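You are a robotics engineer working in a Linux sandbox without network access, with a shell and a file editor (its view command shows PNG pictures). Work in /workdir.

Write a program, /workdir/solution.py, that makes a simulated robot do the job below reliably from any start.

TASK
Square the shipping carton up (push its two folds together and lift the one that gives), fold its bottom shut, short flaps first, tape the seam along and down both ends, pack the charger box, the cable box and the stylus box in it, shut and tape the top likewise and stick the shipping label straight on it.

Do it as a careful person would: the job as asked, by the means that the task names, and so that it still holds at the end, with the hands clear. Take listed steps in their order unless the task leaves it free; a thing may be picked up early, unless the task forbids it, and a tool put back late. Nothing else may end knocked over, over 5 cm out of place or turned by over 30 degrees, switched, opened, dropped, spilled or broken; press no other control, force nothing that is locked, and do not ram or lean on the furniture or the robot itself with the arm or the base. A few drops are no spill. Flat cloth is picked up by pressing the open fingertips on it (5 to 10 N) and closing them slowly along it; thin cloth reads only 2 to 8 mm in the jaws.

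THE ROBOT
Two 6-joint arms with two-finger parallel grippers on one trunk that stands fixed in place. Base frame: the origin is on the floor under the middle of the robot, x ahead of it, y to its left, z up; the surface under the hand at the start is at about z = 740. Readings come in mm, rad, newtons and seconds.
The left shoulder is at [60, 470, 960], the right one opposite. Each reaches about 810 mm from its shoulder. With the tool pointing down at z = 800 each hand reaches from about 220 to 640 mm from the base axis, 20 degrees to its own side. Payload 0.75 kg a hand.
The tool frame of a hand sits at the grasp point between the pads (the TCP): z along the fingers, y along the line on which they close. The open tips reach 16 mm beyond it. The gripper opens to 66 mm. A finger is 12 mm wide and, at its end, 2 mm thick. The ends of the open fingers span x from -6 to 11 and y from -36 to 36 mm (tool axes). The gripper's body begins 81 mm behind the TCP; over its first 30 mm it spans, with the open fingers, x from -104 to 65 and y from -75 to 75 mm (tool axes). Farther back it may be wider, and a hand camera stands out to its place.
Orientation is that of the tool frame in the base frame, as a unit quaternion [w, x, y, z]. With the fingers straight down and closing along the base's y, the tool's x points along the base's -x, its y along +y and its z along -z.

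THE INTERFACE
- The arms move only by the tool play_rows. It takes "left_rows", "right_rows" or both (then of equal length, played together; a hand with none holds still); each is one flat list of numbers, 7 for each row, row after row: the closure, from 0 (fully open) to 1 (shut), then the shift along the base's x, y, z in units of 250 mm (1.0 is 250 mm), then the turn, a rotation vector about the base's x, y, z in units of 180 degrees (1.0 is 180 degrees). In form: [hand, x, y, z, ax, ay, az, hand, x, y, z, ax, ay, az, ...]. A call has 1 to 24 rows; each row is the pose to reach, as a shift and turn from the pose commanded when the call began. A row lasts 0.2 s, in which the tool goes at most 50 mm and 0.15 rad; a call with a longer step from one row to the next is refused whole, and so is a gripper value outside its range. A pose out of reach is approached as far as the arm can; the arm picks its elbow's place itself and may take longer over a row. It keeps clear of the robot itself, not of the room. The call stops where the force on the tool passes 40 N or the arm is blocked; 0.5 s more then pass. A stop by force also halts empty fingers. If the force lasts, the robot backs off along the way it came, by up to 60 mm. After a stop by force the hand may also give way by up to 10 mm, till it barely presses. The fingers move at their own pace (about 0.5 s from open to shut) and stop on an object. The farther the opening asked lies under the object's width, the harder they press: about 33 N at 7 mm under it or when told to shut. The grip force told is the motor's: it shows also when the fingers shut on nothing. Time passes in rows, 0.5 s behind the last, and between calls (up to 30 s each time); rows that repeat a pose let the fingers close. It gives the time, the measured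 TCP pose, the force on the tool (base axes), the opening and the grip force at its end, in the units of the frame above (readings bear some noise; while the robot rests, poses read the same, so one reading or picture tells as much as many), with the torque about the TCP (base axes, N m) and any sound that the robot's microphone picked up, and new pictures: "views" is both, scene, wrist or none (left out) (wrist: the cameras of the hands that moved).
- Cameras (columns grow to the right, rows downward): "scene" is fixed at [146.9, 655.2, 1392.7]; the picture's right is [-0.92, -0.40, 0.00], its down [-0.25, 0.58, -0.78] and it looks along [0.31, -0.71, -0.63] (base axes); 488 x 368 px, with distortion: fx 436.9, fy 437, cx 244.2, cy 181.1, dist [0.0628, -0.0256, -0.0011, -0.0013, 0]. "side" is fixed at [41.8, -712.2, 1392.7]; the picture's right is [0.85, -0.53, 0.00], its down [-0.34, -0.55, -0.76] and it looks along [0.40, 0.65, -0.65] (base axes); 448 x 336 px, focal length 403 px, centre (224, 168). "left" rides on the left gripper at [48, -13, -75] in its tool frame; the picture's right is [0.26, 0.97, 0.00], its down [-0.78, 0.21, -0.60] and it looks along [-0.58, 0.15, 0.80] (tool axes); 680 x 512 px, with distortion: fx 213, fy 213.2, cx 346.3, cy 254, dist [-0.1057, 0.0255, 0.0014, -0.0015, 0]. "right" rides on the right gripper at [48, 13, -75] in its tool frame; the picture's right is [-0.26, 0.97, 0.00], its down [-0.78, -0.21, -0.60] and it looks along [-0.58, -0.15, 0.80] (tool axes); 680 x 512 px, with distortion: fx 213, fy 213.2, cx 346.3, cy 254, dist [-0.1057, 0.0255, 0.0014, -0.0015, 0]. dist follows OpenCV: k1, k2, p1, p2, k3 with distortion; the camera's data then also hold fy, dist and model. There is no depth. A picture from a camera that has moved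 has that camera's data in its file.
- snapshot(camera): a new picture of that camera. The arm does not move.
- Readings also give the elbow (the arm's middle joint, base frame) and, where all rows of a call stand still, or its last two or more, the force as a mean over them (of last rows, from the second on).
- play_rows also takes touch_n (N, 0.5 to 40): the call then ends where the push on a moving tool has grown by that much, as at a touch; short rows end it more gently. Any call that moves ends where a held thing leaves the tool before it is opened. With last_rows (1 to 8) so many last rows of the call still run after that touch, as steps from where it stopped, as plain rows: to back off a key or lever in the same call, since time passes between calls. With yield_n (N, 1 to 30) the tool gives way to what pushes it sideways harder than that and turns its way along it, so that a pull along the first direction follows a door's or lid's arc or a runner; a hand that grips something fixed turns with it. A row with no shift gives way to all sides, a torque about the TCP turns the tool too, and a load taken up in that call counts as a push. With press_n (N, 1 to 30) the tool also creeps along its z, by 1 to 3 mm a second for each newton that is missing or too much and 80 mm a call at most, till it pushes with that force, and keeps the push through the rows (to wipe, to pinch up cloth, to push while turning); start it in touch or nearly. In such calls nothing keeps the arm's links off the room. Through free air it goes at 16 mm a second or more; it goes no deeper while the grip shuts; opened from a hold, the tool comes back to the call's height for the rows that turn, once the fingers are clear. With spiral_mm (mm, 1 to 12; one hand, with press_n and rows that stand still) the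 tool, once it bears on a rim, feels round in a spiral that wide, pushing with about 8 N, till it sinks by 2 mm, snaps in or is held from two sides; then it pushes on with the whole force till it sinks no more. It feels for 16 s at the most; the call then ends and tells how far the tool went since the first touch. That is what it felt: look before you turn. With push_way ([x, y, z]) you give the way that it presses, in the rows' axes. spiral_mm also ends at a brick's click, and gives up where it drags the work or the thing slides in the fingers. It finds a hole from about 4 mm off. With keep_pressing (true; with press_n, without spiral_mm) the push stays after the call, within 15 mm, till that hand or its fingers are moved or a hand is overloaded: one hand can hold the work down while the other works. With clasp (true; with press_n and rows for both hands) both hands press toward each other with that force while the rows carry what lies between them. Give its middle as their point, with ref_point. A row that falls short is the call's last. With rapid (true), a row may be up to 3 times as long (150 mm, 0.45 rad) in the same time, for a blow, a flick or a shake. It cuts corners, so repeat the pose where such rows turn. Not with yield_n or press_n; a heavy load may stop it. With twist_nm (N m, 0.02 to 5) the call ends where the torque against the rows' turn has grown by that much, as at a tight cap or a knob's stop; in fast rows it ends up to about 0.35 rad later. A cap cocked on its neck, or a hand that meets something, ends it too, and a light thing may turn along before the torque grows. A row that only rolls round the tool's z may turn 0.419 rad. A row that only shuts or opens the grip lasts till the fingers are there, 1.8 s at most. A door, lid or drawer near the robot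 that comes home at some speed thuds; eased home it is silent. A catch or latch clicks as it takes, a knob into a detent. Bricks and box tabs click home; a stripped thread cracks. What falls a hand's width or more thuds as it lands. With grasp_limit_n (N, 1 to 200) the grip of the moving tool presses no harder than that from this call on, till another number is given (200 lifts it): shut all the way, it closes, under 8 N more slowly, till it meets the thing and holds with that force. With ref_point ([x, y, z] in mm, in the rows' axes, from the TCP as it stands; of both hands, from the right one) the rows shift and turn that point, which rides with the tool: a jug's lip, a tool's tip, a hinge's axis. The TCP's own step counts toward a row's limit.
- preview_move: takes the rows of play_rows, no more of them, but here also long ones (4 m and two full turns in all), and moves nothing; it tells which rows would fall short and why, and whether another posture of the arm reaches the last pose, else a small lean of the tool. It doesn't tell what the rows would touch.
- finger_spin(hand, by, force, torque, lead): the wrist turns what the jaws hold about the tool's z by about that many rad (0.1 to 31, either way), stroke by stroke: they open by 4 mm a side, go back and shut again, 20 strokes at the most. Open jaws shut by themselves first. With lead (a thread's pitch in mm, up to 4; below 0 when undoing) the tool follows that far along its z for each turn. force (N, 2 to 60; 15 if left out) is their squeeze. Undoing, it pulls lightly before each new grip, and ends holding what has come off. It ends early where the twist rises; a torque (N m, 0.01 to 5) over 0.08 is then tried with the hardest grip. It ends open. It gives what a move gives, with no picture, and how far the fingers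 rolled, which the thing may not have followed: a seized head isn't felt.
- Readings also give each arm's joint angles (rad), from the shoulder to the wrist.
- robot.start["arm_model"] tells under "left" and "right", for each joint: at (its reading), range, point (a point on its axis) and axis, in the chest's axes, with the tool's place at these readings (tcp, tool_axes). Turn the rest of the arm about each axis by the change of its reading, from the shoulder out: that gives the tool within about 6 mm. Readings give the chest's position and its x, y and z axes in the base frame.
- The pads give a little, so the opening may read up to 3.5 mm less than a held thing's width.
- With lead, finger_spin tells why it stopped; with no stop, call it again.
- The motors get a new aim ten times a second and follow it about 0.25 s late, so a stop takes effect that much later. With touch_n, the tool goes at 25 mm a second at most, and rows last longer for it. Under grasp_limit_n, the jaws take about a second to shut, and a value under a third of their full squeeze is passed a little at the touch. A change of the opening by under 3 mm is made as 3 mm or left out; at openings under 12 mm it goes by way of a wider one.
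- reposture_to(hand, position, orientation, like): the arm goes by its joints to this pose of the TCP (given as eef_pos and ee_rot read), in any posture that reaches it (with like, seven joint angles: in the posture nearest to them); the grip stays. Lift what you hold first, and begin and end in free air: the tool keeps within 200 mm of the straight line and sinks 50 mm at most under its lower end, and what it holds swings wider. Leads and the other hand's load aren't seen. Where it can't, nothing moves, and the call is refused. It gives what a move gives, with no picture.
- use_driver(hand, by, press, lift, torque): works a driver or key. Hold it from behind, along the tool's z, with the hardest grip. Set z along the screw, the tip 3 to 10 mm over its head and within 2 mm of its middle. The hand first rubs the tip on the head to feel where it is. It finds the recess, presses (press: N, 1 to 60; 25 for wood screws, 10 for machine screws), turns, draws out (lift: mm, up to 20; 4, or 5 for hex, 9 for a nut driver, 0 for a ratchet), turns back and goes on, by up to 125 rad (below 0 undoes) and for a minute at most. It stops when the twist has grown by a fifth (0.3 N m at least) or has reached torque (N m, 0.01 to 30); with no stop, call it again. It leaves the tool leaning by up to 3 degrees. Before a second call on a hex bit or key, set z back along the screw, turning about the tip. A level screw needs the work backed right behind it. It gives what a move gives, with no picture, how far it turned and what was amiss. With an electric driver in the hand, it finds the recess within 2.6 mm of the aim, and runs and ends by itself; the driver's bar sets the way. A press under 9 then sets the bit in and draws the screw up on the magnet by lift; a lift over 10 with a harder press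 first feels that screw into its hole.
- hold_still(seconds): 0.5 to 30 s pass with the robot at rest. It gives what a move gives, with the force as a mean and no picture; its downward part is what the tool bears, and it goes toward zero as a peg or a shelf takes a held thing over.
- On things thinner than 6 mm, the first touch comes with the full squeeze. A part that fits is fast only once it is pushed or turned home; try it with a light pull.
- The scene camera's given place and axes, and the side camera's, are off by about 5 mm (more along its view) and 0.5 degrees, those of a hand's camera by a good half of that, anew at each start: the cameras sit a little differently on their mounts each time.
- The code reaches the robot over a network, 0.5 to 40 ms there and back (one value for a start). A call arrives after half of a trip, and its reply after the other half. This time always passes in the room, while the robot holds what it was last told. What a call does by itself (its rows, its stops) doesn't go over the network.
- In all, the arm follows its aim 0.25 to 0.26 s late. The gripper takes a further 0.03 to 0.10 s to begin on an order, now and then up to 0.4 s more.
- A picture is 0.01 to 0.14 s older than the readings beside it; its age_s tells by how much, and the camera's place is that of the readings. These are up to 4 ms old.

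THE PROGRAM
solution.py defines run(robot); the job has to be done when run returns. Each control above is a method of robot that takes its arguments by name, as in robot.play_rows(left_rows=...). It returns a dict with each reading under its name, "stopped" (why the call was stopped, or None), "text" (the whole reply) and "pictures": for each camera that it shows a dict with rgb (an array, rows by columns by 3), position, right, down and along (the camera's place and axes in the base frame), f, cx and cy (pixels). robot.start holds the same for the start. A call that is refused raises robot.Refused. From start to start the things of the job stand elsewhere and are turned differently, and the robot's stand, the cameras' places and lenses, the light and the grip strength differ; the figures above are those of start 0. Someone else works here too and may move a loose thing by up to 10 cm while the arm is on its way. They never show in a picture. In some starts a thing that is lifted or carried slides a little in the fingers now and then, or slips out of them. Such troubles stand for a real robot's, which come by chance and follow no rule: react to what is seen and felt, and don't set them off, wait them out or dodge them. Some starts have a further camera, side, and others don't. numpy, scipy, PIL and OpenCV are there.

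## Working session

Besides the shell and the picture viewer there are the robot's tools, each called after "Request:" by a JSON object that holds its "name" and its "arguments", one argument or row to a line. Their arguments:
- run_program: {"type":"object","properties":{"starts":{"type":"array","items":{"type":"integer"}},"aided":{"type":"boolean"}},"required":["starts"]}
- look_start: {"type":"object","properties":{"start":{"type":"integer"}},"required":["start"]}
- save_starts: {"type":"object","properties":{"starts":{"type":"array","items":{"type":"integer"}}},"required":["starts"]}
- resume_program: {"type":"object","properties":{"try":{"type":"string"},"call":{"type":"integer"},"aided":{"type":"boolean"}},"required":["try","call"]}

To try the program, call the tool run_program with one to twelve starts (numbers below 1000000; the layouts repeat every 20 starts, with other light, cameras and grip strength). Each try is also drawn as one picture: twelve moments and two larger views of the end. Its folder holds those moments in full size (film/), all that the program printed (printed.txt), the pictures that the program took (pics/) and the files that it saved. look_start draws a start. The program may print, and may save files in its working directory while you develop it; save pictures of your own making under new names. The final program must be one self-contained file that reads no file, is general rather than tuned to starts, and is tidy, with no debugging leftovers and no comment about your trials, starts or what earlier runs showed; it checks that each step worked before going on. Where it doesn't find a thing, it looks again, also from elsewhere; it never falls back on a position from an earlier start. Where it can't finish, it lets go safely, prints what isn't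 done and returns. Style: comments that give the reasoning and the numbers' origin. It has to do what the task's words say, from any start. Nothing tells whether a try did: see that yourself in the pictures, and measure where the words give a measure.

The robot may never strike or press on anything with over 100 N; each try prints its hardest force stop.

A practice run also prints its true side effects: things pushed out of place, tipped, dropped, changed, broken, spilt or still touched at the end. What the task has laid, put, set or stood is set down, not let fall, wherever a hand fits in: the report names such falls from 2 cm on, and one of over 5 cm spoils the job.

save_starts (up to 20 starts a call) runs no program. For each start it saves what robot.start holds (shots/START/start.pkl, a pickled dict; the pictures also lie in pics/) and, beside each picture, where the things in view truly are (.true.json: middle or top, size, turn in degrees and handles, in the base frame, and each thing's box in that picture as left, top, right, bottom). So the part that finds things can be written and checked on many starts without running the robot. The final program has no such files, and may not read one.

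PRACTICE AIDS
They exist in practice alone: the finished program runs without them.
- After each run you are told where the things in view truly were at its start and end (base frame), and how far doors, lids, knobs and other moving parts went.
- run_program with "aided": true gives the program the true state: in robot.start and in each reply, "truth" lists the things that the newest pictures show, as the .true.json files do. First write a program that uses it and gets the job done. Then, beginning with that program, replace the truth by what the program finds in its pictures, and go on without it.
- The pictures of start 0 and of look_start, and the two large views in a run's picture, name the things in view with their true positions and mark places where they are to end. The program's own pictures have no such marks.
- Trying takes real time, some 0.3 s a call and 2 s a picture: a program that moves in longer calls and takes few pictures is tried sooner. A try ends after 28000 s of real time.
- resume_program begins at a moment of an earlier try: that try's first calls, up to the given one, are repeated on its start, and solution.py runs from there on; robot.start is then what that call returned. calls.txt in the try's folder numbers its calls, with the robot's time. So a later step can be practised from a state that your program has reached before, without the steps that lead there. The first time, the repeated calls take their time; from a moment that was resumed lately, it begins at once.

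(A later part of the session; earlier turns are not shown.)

```bash
cd /workdir && ls && cat mk.sh && cat exp/h.py
```

```text
cal1.pkl
cal1.py
cal2.py
dev.py
exp
lay.py
ld.py
mk.sh
mont.py
o
pics
pv
runs
shots
solution.py
src
st14.pkl
start0
v
#!/bin/bash
# mk.sh exp/eN.py [state.pkl] : experiment build
cd /workdir
{ cat src/[1-4]*.py; [ -n "$MORE" ] && cat $MORE; cat exp/h.py; python3 -c "
import sys
print('STATE=',repr(open(sys.argv[1],'rb').read()) if len(sys.argv)>1 else None)" $2; cat $1; } > solution.py
python3 -m py_compile solution.py && rm -rf __pycache__

import pickle,sys,json,time
np.set_printoptions(precision=1,suppress=True,linewidth=200)
class Rec:
    def __init__(s,robot): s.robot=robot; s.start=robot.start; s.log=[]; s.n=0; s.truth={}; s.upd(robot.start); s.Refused=robot.Refused
    def upd(s,r):
        for t in r.get('truth') or []: s.truth[t['name']]=dict(t,n=s.n)
    def __getattr__(s,k):
        def f(**a):
            r=getattr(s.robot,k)(**a); s.n+=1; s.upd(r); d=dict(r); d['n']=s.n; d['call']=k
            if RIG: d['err']={h:RIG[0].arms[h].error.copy() for h in HANDS}
            s.log.append(d)
            if r.get('stopped'): print('  #%d STOP'%s.n,r['stopped'])
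            for l in r['text'].split('\n'):
                if ('reach' in l or not l.startswith(('t:','heard','left','right','chest','truth','stopped','stops so far'))) and l.strip() and k!='snapshot': print('  #%d'%s.n,l[:200])
            return r
        return f
RIG=[]
def DOWN(*p): return aim(p,-EZ,EY)
def st(tag=''):
    g=RIG[0]; T=g.robot.truth; o='#%d %s'%(g.robot.n,tag)
    for h in HANDS:
        a=g.arms[h]; e=offset(a.goal,a.tool); o+=f" {h[0]}{a.tool[:3,3].round().astype(int)} e{e[:3].round().astype(int)} F{a.force.round().astype(int)} w{a.width:.0f}"
    c=T.get('shipping carton'); P='shipping carton '
    w=lambda n: '%d'%T[P+n]['now']+('' if T[P+n]['n']==g.robot.n else '?') if P+n in T else '-'
    if c: o+=f" C {np.array(c['centre']).astype(int)} y{c['yaw']:.0f} t{c['tilt']}{'' if c['n']==g.robot.n else '?'} wall {w('left wall')},{w('right wall')}"+''.join(' '+e[0]+':'+','.join(w(s+' '+e+' flap') for s in('left','right','front','back')) for e in('bottom','top'))
    print(o)
def snap(*cams):
    for c in cams or ('scene',): RIG[0].robot.snapshot(camera=c)
def save(**k):
    g=RIG[0]; pickle.dump(dict(k,arms={h:dict(vars(g.arms[h])) for h in HANDS},things=g.things,n=g.robot.n+BASE[0],truth=g.robot.truth),open('state_%d.pkl'%(g.robot.n+BASE[0]),'wb')); print('saved at',g.robot.n+BASE[0])
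BASE=[0]
def run(robot):
    R=Rec(robot); g=Rig(R); RIG.append(g); so=sys.stdout; sys.stdout=open('out.txt','w'); S={}
    if STATE:
        S=pickle.loads(STATE); g.things=S['things']; BASE[0]=S['n']
        for k,t in S['truth'].items(): R.truth.setdefault(k,dict(t,n=-1))
        for h in HANDS: vars(g.arms[h]).update(S['arms'][h])
    try: main(g,S)
    except Exception:
        import traceback; traceback.print_exc(file=sys.stdout); print('EXC',file=so)
    finally: sys.stdout.close(); sys.stdout=so; pickle.dump(R.log,open('log.pkl','wb'))
def tpose(name):
    t=RIG[0].robot.truth[name]; return flat_pose(t['centre'][0],t['centre'][1],t['yaw'],t['centre'][2])
def truth_things(g):
    T=g.robot.truth; g.things.pop('unknown',None)
    for n in('charger box','cable box','stylus box','label feeder','shipping label'):
        if n in T: g.things[n]=[block(tpose(n),np.maximum(T[n]['size'],2))]
    if 'red tape gun' in T: F=tpose('red tape gun'); g.things['gun']=[block(F,(110,110,58),(35,3,0)),block(F,(307,50,58),(0,-15,0))]
    if 'leaflet' in T: F=tpose('leaflet'); g.things['leaflet']=[block(F@shift(0,s*48,0)@turn(EX,s*20),(420,4,282)) for s in(-1,1)]
def direction(heading,dip): return (turn(EZ,heading)@turn(EY,dip))[:3,0]
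def tipped(p,heading,dip,roll=0,tip=(2,0,16)):
    "tool pose with its tip point at p; roll 0: jaws level, camera underneath"
    return pose(p)@turn(EZ,heading)@turn(EY,dip)@pose(rot=TOOL_AXES)@turn(EZ,roll)@pose(-np.array(tip,float))
def move_box(g,hand,name,to):
    F=tpose(name); w=g.robot.truth[name]['size'][1]; h=g.robot.truth[name]['size'][2]
    runs=[]
    for s in(1,-1):
        G=aim(F[:3,3]*(1,1,0)+(0,0,TABLE+max(h-12,22)),-EZ,s*F[:3,1]); G2=to@inv(F)@G
        runs.append([moved(G,(0,0,70)),G,moved(G,(0,0,70)),moved(G2,(0,0,70)),G2])
    run,q=g.choose(hand,runs,ignore=[name],opening=66)
    g.grip({hand:66}); g.travel(hand,q); g.settle(hand); st('above'); g.line({hand:run[1]}); g.settle(hand); st('at')
    g.grip({hand:0},grasp_limit_n=12); st('grip'); print(g.reply[hand+'_finger_force'])
    g.line({hand:run[2:]}); g.settle(hand); st('put'); g.grip({hand:66}); g.line({hand:run[3]})
    g.things[name]=[block(to,g.robot.truth[name]['size'])]
def gun_balls(GT):
    P=[(38,10,0,60),(143,-47,-12,14),(143,-47,12,14),(100,-20,0,30)]+[(x,-17,0,20) for x in(-140,-110,-80)]
    P=np.array(P,float); return np.c_[at(GT,P[:,:3]),P[:,3]]
def gst():
    t=RIG[0].robot.truth.get('red tape gun'); print('      gun',{k:v for k,v in t.items() if k not in('name','box','size')})
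def gun_tilt():
    t=RIG[0].robot.truth['red tape gun']; a=RIG[0].arms['right']; c=np.array(t['centre']); h=np.array(t['handles'][0]); T=inv(a.tool)
    c,h=at(T,c),at(T,h); d=c-h
    print('      gun tilt',t['tilt'],'foot',t['foot_top_z'][0],'handle in tool',h.round(),'centre',c.round(),'alpha %.0f'%np.degrees(np.arctan2(-d[0],d[2])),'' if t['n']==RIG[0].robot.n else 'OLD')
def gun_in_tool():
    t=RIG[0].robot.truth['red tape gun']; T=inv(RIG[0].arms['right'].tool)
    c,h=at(T,t['centre']),at(T,t['handles'][0]); d=c-h; al=np.degrees(np.arctan2(-d[0],d[2]))
    R=(turn(EY,-al)@pose(rot=np.array([[0,0,1],[0,1,0],[-1,0,0.]]).T*0+np.column_stack([EZ,EY,-EX])))[:3,:3]
    return pose((c+h-R@(-93.5,-17.5,0))/2,R)
def sr(tag=''):
    g=RIG[0]; a=g.arms['right']; e=offset(a.goal,a.tool); print(f"#{g.robot.n} {tag} r{a.tool[:3,3].round().astype(int)} e{e[:3].round().astype(int)} {np.degrees(e[3:]).round()} F{a.force.round().astype(int)} w{a.width:.1f}")
def pick_gun(g):
    F=tpose('red tape gun')@shift(0,2,0); a=g.arms['right']; P0=vec(-73,-17.5,0)
    G=F@tipped(P0,0,90,0,(2,0,12))
    g.grip({'right':50},grasp_limit_n=200)
    run,q=g.choose('right',[[moved(G,(0,0,80)),G]],ignore=['gun','table'],least=-10)
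    g.travel('right',q); g.settle('right'); g.line({'right':G}); g.settle('right')
    g.grip({'right':0}); del g.things['gun']
    def P(t): return pose(at(F@turn(EY,t,(150,0,-29)),P0)-at(F,P0))@G
    g.line({'right':[P(t) for t in range(10,81,10)]+[moved(P(80),(0,0,50))]}); snap('scene'); gun_tilt()
    return F
def flat_now():
    return tpose('shipping carton')@turn(EZ,90)@shift(0,-75,-2)
NAMES={NEAR:'front',FAR:'back',LEFT:'left',RIGHT:'right'}
def true_carton(guess,flipped=False):
    "fit the carton to the truth of the newest reply"
    R=RIG[0].robot; T={k[16:]:t for k,t in R.truth.items() if k.startswith('shipping carton') and t['n']==R.n}
    names={NEAR:'back',FAR:'front',LEFT:'left',RIGHT:'right'} if flipped else NAMES; ends=('top','bottom') if flipped else('bottom','top')
    c=Carton(guess.frame,guess.skew); c.flaps=guess.flaps.copy(); pts=[]
    for k,n in names.items():
        w='' if n=='front' else n+' wall'
        if w in T:
            pts.append((k,None,T[w]['centre']))
            if w: c.skew=(90-T[w]['now'] if n=='back' else T[w]['now']-90)
        for e in(0,1):
            f='%s %s flap'%(n,ends[e])
            if f in T: c.flaps[e,k]=T[f]['now']; pts.append((k,e,T[f]['centre']))
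    def res(d):
        c.frame=nudged(guess.frame,d)
        return np.concatenate([(c.wall(k) if e is None else c.flap(k,e)@shift(0,0,38))[:3,3]-p for k,e,p in pts]+[d[3:]*3])
    fit=optimize.least_squares(res,np.zeros(6)); r=res(fit.x); c.misfit=np.abs(r).max()
    return c
def cs(c,tag='',flipped=False):
    g=RIG[0]; c=true_carton(c,flipped); o='#%d %s'%(g.robot.n,tag)
    for h in HANDS:
        a=g.arms[h]; e=offset(a.goal,a.tool); o+=f" {h[0]} e{e[:3].round().astype(int)} F{a.force.round().astype(int)}"
    print(o,'C',c.frame[:3,3].round().astype(int),np.degrees(rotvec(c.frame)).round().astype(int),'skew %.0f'%c.skew,c.flaps.round().astype(int).tolist(),'mf%.0f'%c.misfit); return c
def true_gun():
    t=RIG[0].robot.truth['red tape gun']; c=np.array(t['centre'],float); h=np.array(t['handles'][0],float); d=unit(c-h)
    z=unit(np.cross(d,RIG[0].arms['right'].tool[:3,1])); x=turn(z,-10.6)[:3,:3]@d; R=np.column_stack([x,np.cross(z,x),z])
    return pose((c+h-R@(-93.5,-17.5,0))/2,R)
def ts(c,tag='',flipped=False):
    g=RIG[0]; heard=g.reply.get('heard'); c=true_carton(c,flipped); G=inv(c.frame)@true_gun(); a=g.arms['right']; e=offset(a.goal,a.tool)
    print('#%d'%g.robot.n,tag,'roller',(at(G,(143,-47,0))-(0,0,52.25)).round(),'phi %.0f lean %.0f'%(np.degrees(np.arctan2(G[1,0],-G[2,0])),np.degrees(np.arcsin(G[0,0]))),'play %.0f'%np.degrees(np.arcsin((inv(a.tool)@true_gun())[1,0])),'e',e[:3].round(),'C',c.frame[:2,3].round(),heard or '')
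    return c
```

```bash
cd /workdir && cat src/10_geom.py src/20_motion.py
```

```text
import itertools

import numpy as np
import cv2
from scipy import ndimage, optimize
from scipy.spatial.transform import Rotation

HANDS = ("left", "right")
TABLE = 740.0                   # height of the table top (task sheet)
EX, EY, EZ = np.eye(3)


class Failed(Exception):
    """A step did not work and cannot be put right."""


# ------------------------------------------------------------------ geometry
# Poses are 4 x 4 matrices in mm; angles in the task's steps are in degrees.

def vec(*a):
    return np.array(a, float)


def unit(v):
    return np.asarray(v, float) / np.linalg.norm(v)


def pose(p=(0, 0, 0), rot=None):
    t = np.eye(4)
    t[:3, 3] = p
    if rot is not None:
        t[:3, :3] = rot
    return t


def shift(x, y, z):
    return pose((x, y, z))


def rot_of(v):
    return cv2.Rodrigues(np.asarray(v, float))[0]


def rotvec(rot):
    return Rotation.from_matrix(rot[:3, :3]).as_rotvec()


def turn(axis, degrees, about=(0, 0, 0)):
    rot = rot_of(unit(axis) * np.radians(degrees))
    return pose(np.asarray(about, float) - rot @ about, rot)


def inv(t):
    return pose(-t[:3, :3].T @ t[:3, 3], t[:3, :3].T)


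def at(t, points):
    return np.asarray(points, float) @ t[:3, :3].T + t[:3, 3]


def moved(t, d):
    return pose(t[:3, 3] + d, t[:3, :3])


def aim(p, z, y):
    """Tool pose at p with the fingers along z, closing as nearly along y as can be."""
    z = unit(z)
    y = unit(y - z * np.dot(y, z))
    return pose(p, np.column_stack([np.cross(y, z), y, z]))


def flat_pose(x, y, yaw, z=TABLE):
    return shift(x, y, z) @ turn(EZ, yaw)


def yaw_of(t):
    return np.degrees(np.arctan2(t[1, 0], t[0, 0]))


def wrap(degrees, period=360.0):
    return (degrees + period / 2) % period - period / 2


def gap(a, b):
    """Distance in mm and angle in rad between two poses."""
    cos = (np.sum(a[:3, :3] * b[:3, :3]) - 1) / 2
    return np.linalg.norm(a[:3, 3] - b[:3, 3]), np.arccos(np.clip(cos, -1, 1))


def blend(a, b, s):
    step = rot_of(s * rotvec(b[:3, :3] @ a[:3, :3].T))
    return pose(a[:3, 3] + s * (b[:3, 3] - a[:3, 3]), step @ a[:3, :3])


def nudged(t, d):
    """The pose shifted by d[:3] and turned about its own origin by the rotation vector d[3:]."""
    return pose(t[:3, 3] + d[:3], rot_of(d[3:6]) @ t[:3, :3])


def offset(a, b):
    """The six numbers that nudge a into b."""
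    return np.r_[b[:3, 3] - a[:3, 3], rotvec(b[:3, :3] @ a[:3, :3].T)]


# ---------------------------------------------------------------- kinematics
# Link lengths and joint ranges as robot.start["arm_model"] gives them; its third joint is fixed.

SIDE = {"left": -1, "right": 1}
UPPER_OUT, UPPER, FOREARM, HAND = 60.0, 300.0, 300.0, 199.7
# Two ranges are cut short: the elbow stays out of the room behind the robot, and bent, since near the
# stretched arm the joints' friction reads as 40 N on the tool.
LIMITS = np.array([[-3.054, 3.054], [-0.9, 1.221], [0.6, 3.106],
                   [-3.054, 3.054], [-1.832, 2.199], [-3.054, 3.054]])
TOOL_AXES = np.array([[0, 0, 1.0], [0, 1, 0], [-1, 0, 0]])


def shoulder(hand):
    return vec(60, -470 * SIDE[hand], 960)


def spin(axis, a):
    c, s = np.cos(a), np.sin(a)
    return np.array([[[1, 0, 0], [0, c, -s], [0, s, c]], [[c, 0, s], [0, 1, 0], [-s, 0, c]],
                     [[c, -s, 0], [s, c, 0], [0, 0, 1]]][axis])


def chain(hand, q):
    """Tool pose, the six joint axes and a point on each."""
    s, top = SIDE[hand], shoulder(hand)
    waist = spin(2, s * q[0])
    elbow = top + waist @ spin(1, q[1]) @ (UPPER_OUT, 0, UPPER)
    fore = waist @ spin(1, q[1] + q[2] - np.pi / 2)
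    wrist = elbow + FOREARM * fore[:, 0]
    rolled = fore @ spin(0, s * q[3])
    last = rolled @ spin(1, q[4]) @ spin(0, s * q[5])
    axes = np.array([s * EZ, waist[:, 1], waist[:, 1], s * fore[:, 0], rolled[:, 1], s * last[:, 0]])
    points = np.array([top, top, elbow, wrist, wrist, wrist])
    return pose(wrist + HAND * last[:, 0], last @ TOOL_AXES), axes, points


def forward(hand, q):
    return chain(hand, q)[0]


def jacobian(hand, q):
    tool, axes, points = chain(hand, q)
    return np.vstack([np.cross(axes, tool[:3, 3] - points).T, axes.T])


def inverse(hand, tool, flip=False):
    """Joint angles with the elbow up; beyond reach the elbow's angle comes out under its limit."""
    s = SIDE[hand]
    w = tool[:3, 3] - HAND * tool[:3, 2] - shoulder(hand)
    heading, out = np.arctan2(w[1], w[0]), np.hypot(w[0], w[1])
    upper, crook = np.hypot(UPPER_OUT, UPPER), np.arctan2(UPPER_OUT, UPPER)
    cos = (w @ w - upper ** 2 - FOREARM ** 2) / (2 * upper * FOREARM)
    bend = np.arccos(np.clip(cos, -1, 1))
    lift = np.arctan2(out, w[2]) - crook - np.arctan2(FOREARM * np.sin(bend), upper + FOREARM * np.cos(bend))
    elbow = bend + crook if cos <= 1 else 1 - cos
    m = (spin(2, heading) @ spin(1, lift + bend + crook - np.pi / 2)).T @ tool[:3, :3] @ TOOL_AXES.T
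    f = -1 if flip else 1
    return vec(s * heading, lift, elbow, s * np.arctan2(f * m[1, 0], -f * m[2, 0]),
               f * np.arccos(np.clip(m[0, 0], -1, 1)), s * np.arctan2(f * m[0, 1], f * m[0, 2]))


# ----------------------------------------------------------------------- arms
# The readings come from the motors. What truly holds differs from them by a fixed offset in each
# joint and a shift of the arm's foot, and the hand's camera sits a little off its place. All poses
# in the task's steps are true ones; Arm converts.

ROW_UNITS = vec(250, 250, 250, np.pi, np.pi, np.pi)
STICTION = vec(3, 10, 7.5, 4, 4, 3) / 1000       # rad that each joint trails its command, measured
SAG = vec(0, 67, 15, 85, 85, 0) / 1e6            # rad for each mm of lever, measured


class Arm:
    def __init__(self, hand):
        self.hand = hand
        self.error = np.zeros(15)     # joint offsets (6), shift of the foot (3), camera mount (6)
        self.trim = np.zeros(6)       # what the joints sag beyond the friction model, rad
        self.opening = 66.0
        self.load = np.zeros((0, 4))  # balls round what the hand holds, in the tool frame

    def read(self, reply):
        w, x, y, z = reply[self.hand + "_ee_rot"]
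        self.reading = pose(reply[self.hand + "_eef_pos"], Rotation.from_quat([x, y, z, w]).as_matrix())
        self.joints = np.array(reply[self.hand + "_joint angles"])[[0, 1, 3, 4, 5, 6]]
        self.force = np.array(reply[self.hand + "_force"])
        self.width = reply[self.hand + "_opening"]

    def forget(self):
        """At the start and after a stop the robot's command is the pose that it reads."""
        self.sent, self.q, self.way = self.reading, self.joints, np.zeros(6)

    def true(self, q, error=None):
        error = self.error if error is None else error
        return moved(forward(self.hand, q + error[:6]), error[6:9])

    @property
    def tool(self):
        """Where the tool truly is."""
        return self.true(self.joints) @ inv(forward(self.hand, self.joints)) @ self.reading

    @property
    def goal(self):
        """Where the tool was last told to be."""
        return self.true(self.q)

    def solve(self, tool, flip):
        return inverse(self.hand, moved(tool, -self.error[6:9]), flip) - self.error[:6]

    def trace(self, poses, q):
        """Joint angles along the poses, going on from q; angles run on past their limits."""
        path = []
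        for tool in poses:
            both = [self.solve(tool, flip) for flip in (False, True)]
            both = [q + wrap(b - q, 2 * np.pi) for b in both]
            q = min(both, key=lambda b: np.abs(b - q).sum())
            path.append(q)

    def command(self, q):
        """The pose to ask for so that the joints, which trail and sag, come to q."""
        step = q - self.q
        self.way = np.clip(self.way + step / 0.002, -1, 1)
        self.q = q
        # Sag and the shoulder's friction grow with the lever (mm) of the weight beyond each joint.
        tool, axes, points = chain(self.hand, q)
        middles = np.tile((points[3] + tool[:3, 3]) / 2, (6, 1))
        middles[1] = 0.35 * points[2] + 0.4 * points[3] + 0.25 * tool[:3, 3]
        lever = (np.cross(middles - points, -EZ) * axes).sum(1)
        lead = self.way * (STICTION + vec(0, 23e-6, 0, 0, 0, 0) * np.abs(lever))
        return forward(self.hand, q + lead - SAG * lever + self.trim)

    def balls(self, q, opening=None):
        """Balls (x, y, z, radius) that cover the arm, its hand and its load."""
        half = (self.opening if opening is None else opening) / 2
        tool, _, points = chain(self.hand, q + self.error[:6])
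        fingers = [(x, s * (half + y), z, r) for s in (-1, 1) for x, y, z, r in FINGER]
        local = np.vstack([fingers, BODY, (48, 13 * SIDE[self.hand], -80, 21), self.load])
        links = [points[3] + s * (points[2] - points[3]) for s in np.linspace(0, 1, 7)] + [(points[1] + points[2]) / 2]
        centres = np.vstack([at(tool, local[:, :3]), links]) + self.error[6:9]
        return np.c_[centres, np.r_[local[:, 3], 40, 40, 42, 42, 42, 45, 55, 55]]


# The gripper as balls in the tool frame, from the task sheet and from the hands' views of each other.
FINGER = [(2, 1, 12, 4), (3, 3, 0, 7), (5, 7, -18, 12), (8, 12, -42, 20), (6, 14, -68, 22)]
BODY = [(-5, y, -100, 26) for y in (-56, -28, 0, 28, 56)] + [
    (-55, 0, -108, 28), (-82, 0, -108, 27), (0, 0, -135, 40), (0, 0, -170, 40)]


def block(frame, size, centre=(0, 0, 0)):
    """An obstacle: the inverse of its pose and half its size."""
    return inv(frame @ pose(centre)), np.asarray(size, float) / 2


def clearance(balls, blocks, others=None):
    """The least gap between the balls and the blocks or the other balls."""
    frames, halves = np.array([b[0] for b in blocks]), np.array([b[1] for b in blocks])
    out = np.abs(balls[:, :3] @ frames[:, :3, :3].transpose(0, 2, 1) + frames[:, None, :3, 3]) - halves[:, None]
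    gaps = np.linalg.norm(np.maximum(out, 0), axis=2) + np.minimum(out.max(2), 0) - balls[:, 3]
    if others is None:
        return gaps.min()
    apart = np.linalg.norm(balls[:, None, :3] - others[:, :3], axis=2) - balls[:, 3:] - others[:, 3]
    return min(gaps.min(), apart.min())


def slack(path):
    """How far the joints stay from their limits, in rad."""
    return min((path - LIMITS[:, 0]).min(), (LIMITS[:, 1] - path).min())


def densify(waypoints, mm, rad):
    """Straight lines through the waypoints ({hand: poses}) in steps that all hands take together."""
    lists = list(waypoints.values())
    out = [[] for _ in lists]
    for i in range(1, len(lists[0])):
        steps = int(max(max(np.divide(gap(w[i - 1], w[i]), (mm, rad))) for w in lists)) + 1
        for rows, w in zip(out, lists):
            rows += [blend(w[i - 1], w[i], (k + 1) / steps) for k in range(steps)]
    return dict(zip(waypoints, out))


def between(a, b, rad):
    steps = int(np.abs((b - a) * (2, 2, 1.5, 1, 1, 0.7)).max() / rad) + 1
    return [a + (b - a) * (k + 1) / steps for k in range(steps)]


def find_way(start, goal, free):
    """Joint waypoints from start to goal by two random trees that grow together (RRT-Connect)."""
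    def open_line(a, b):
        return all(free(q) for q in between(a, b, 0.05))

    if open_line(start, goal):
        return [start, goal]
    random = np.random.default_rng(0)
    trees = [[[start]], [[goal]]]
    for round_ in range(1500):
        spread = vec(0.4, 0.5, 0.5, 0.6, 0.6, 0.6) * (0.5 + round_ / 150)
        target = start + (goal - start) * random.uniform(-0.1, 1.1) + random.normal(size=6) * spread
        target = np.clip(target, LIMITS[:, 0] + 0.1, LIMITS[:, 1] - 0.1)
        ends = []
        for tree in trees[::1 if round_ % 2 else -1]:
            branch = min(tree, key=lambda b: np.abs(b[-1] - target).sum())
            reached = list(itertools.takewhile(free, between(branch[-1], target, 0.05)))
            if not reached:
                break
            tree.append(branch + [reached[-1]])
            ends.append(reached[-1])
            target = reached[-1]
        if len(ends) == 2 and np.allclose(*ends):
            way = trees[0][-1] + trees[1][-1][-2::-1]
            way = [start] + [q for a, b in zip(way, way[1:]) for q in between(a, b, 0.3)]
            short = [0]
            while short[-1] < len(way) - 1:
                short.append(next((k for k in range(len(way) - 1, short[-1] + 1, -1)
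                                   if open_line(way[short[-1]], way[k])), short[-1] + 1))
            return [way[k] for k in short]
    raise Failed("no free way for the arm")


class Rig:
    """Both arms, and the things that they have to keep clear of."""

    def __init__(self, robot):
        self.robot = robot
        self.arms = {hand: Arm(hand) for hand in HANDS}
        self.take(robot.start)
        for arm in self.arms.values():
            arm.forget()
        # The robot's platform has its top at z = 833 and its front at x = 175.
        self.things = {"table": [block(shift(400, 0, TABLE - 100), (3000, 3000, 200))],
                       "robot": [block(shift(0, 0, 815), (350, 1240, 40))]
                       + [block(pose(shoulder(h)), (190, 190, 200), (0, 0, -60)) for h in HANDS]}

    def take(self, reply):
        self.reply = reply
        for arm in self.arms.values():
            arm.read(reply)

    def other(self, hand):
        return self.arms[HANDS[hand == "left"]]

    def blocks(self, ignore=()):
        return [b for name, group in self.things.items() if name not in ignore for b in group]

    def room(self, hand, q, ignore=(), opening=None):
        """The gap between this arm at q and all else."""
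        other = self.other(hand)
        return clearance(self.arms[hand].balls(q, opening)[:-2], self.blocks(ignore),
                         None if "arm" in ignore else other.balls(other.q))

    def play(self, paths, rest=0, **options):
        """Run joint paths of equal length. False if the robot stopped on the way."""
        arms = [self.arms[hand] for hand in paths]
        rows = densify({a.hand: [a.sent] + [a.command(q) for q in paths[a.hand]] for a in arms}, 48, 0.145)
        rows = {hand: poses + poses[-1:] * rest for hand, poses in rows.items()}
        for first in range(0, len(rows[arms[0].hand]), 24):
            part = {a.hand + "_rows": [float(x) for t in rows[a.hand][first:first + 24]
                                       for x in (1 - a.opening / 66, *offset(a.sent, t) / ROW_UNITS)] for a in arms}
            self.take(self.robot.play_rows(**part, **options))
            if self.reply["stopped"]:
                for arm in self.arms.values():
                    arm.forget()
                return False
            if "out of reach" in self.reply["text"]:
                # The call has ended at a pose that is not told; a move to where it is makes it known.
                for arm in arms:
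                    self.reposture(arm.hand, arm.joints)
                return False
            for arm in arms:
                arm.sent = rows[arm.hand][first:first + 24][-1]
        return True

    def line(self, waypoints, speed=100, rest=0, **options):
        """Straight lines through true poses ({hand: pose or poses}), at about this speed in mm/s."""
        waypoints = {hand: [self.arms[hand].goal] + list(np.reshape(w, (-1, 4, 4))) for hand, w in waypoints.items()}
        paths = {hand: self.arms[hand].trace(poses, self.arms[hand].q)
                 for hand, poses in densify(waypoints, speed / 5, min(speed / 1200, 0.12)).items()}
        if min(slack(path) for path in paths.values()) < -0.01:
            raise Failed("a move lies out of the arm's reach")
        return self.play(paths, rest, **options)

    def settle(self, *hands, within=1.5):
        """Take out what the joints still lack; only for hands that touch nothing."""
        for _ in range(3):
            arms = [a for a in map(self.arms.get, hands) if gap(a.tool, a.goal)[0] > within]
            if not arms:
                return
            for arm in arms:
                lack = arm.q - arm.trace([arm.tool], arm.q)[0]
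                arm.way = np.where(lack * arm.way < -0.003, -0.5 * arm.way, arm.way)
                arm.trim = np.clip(arm.trim + lack, -0.06, 0.06)
            self.play({arm.hand: [arm.q] for arm in arms})

    def grip(self, openings, rest=0, **options):
        for hand, opening in openings.items():
            self.arms[hand].opening = opening
        return self.play({hand: [self.arms[hand].q] for hand in openings}, rest, **options)

    def rate(self, hand, poses, ignore=(), opening=None, enough=15):
        """The better wrist posture for a run of poses: (merit, first joint angles, least gap)."""
        arm = self.arms[hand]
        poses = [poses[0]] + densify({hand: poses}, 25, 0.15)[hand]
        best = (-np.inf, None, -np.inf)
        for flip in (False, True):
            path = arm.trace(poses, arm.solve(poses[0], flip))
            spare = slack(path)
            if spare < 0.03 or np.abs(path[:, 4]).min() < 0.12:
                continue
            gap_ = min(self.room(hand, q, ignore, opening) for q in path)
            # A straight wrist swings round fast, so it costs merit, as do joints near their ends.
            swing = np.abs(np.diff(path[:, 3])).max(initial=0)
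            merit = (min(gap_, enough) + 30 * min(spare, 0.25) - 60 * max(swing - 0.25, 0)
                     - 0.5 * np.abs(path[0] - arm.q).sum() - 2 * max(np.abs(path[:, 3]).max() - 1.6, 0))
            best = max(best, (merit, path[0], gap_), key=lambda b: b[0])
        return best

    def choose(self, hand, runs, ignore=(), opening=None, least=0, enough=15):
        """The best of several runs of poses, and the joint angles at which to begin it."""
        rated = [(*self.rate(hand, run, ignore, opening, enough), run) for run in runs]
        _, q, gap_, run = max(rated, key=lambda r: r[0])
        print("   choose", hand, len(runs), sum(r[1] is not None for r in rated), "gap %.0f" % gap_, q)
        if gap_ < least:
            raise Failed("the %s hand has no room" % hand)
        return run, q

    def travel(self, hand, goal, ignore=(), margin=30):
        """Go to joint angles, or to a pose, round all that is known to stand in the way."""
        arm = self.arms[hand]
        if np.ndim(goal) == 2:
            goal = self.rate(hand, [goal], ignore)[1]
            if goal is None:
                raise Failed("a place lies out of the arm's reach")
        ends = [(arm.true(q), self.room(hand, q, ignore)) for q in (arm.q, goal)]

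        def free(q):
            # The margin narrows toward an end that is itself close to something.
            tool = arm.true(q)
            need = min(margin, *(gap_ - 2 + 0.15 * gap(tool, end)[0] for end, gap_ in ends))
            return self.room(hand, q, ignore) >= need

        way = find_way(arm.q, goal, free)
        path = [q for a, b in zip(way, way[1:]) for q in between(a, b, 0.11)]
        # Poses do not tell the wrist which way to bend on from straight; there it goes by its joints.
        straight = ndimage.binary_dilation([abs(q[4]) < 0.15 for q in path])
        for by_joints, run in itertools.groupby(zip(straight, path), key=lambda s: s[0]):
            run = [q for _, q in run]
            if not (all(self.reposture(hand, q) for q in run[::-6][::-1]) if by_joints else self.play({hand: run})):
                raise Failed("the %s arm did not get through" % hand)

    def reposture(self, hand, q):
        arm, tool = self.arms[hand], forward(hand, q)
        x, y, z, w = Rotation.from_matrix(tool[:3, :3]).as_quat()
        self.take(self.robot.reposture_to(hand=hand, position=tool[:3, 3].tolist(), orientation=[w, x, y, z],
                                          like=np.insert(q, 2, 0).tolist()))
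        for stopped in self.arms.values() if self.reply["stopped"] else [arm]:
            stopped.forget()
        return not self.reply["stopped"]
```

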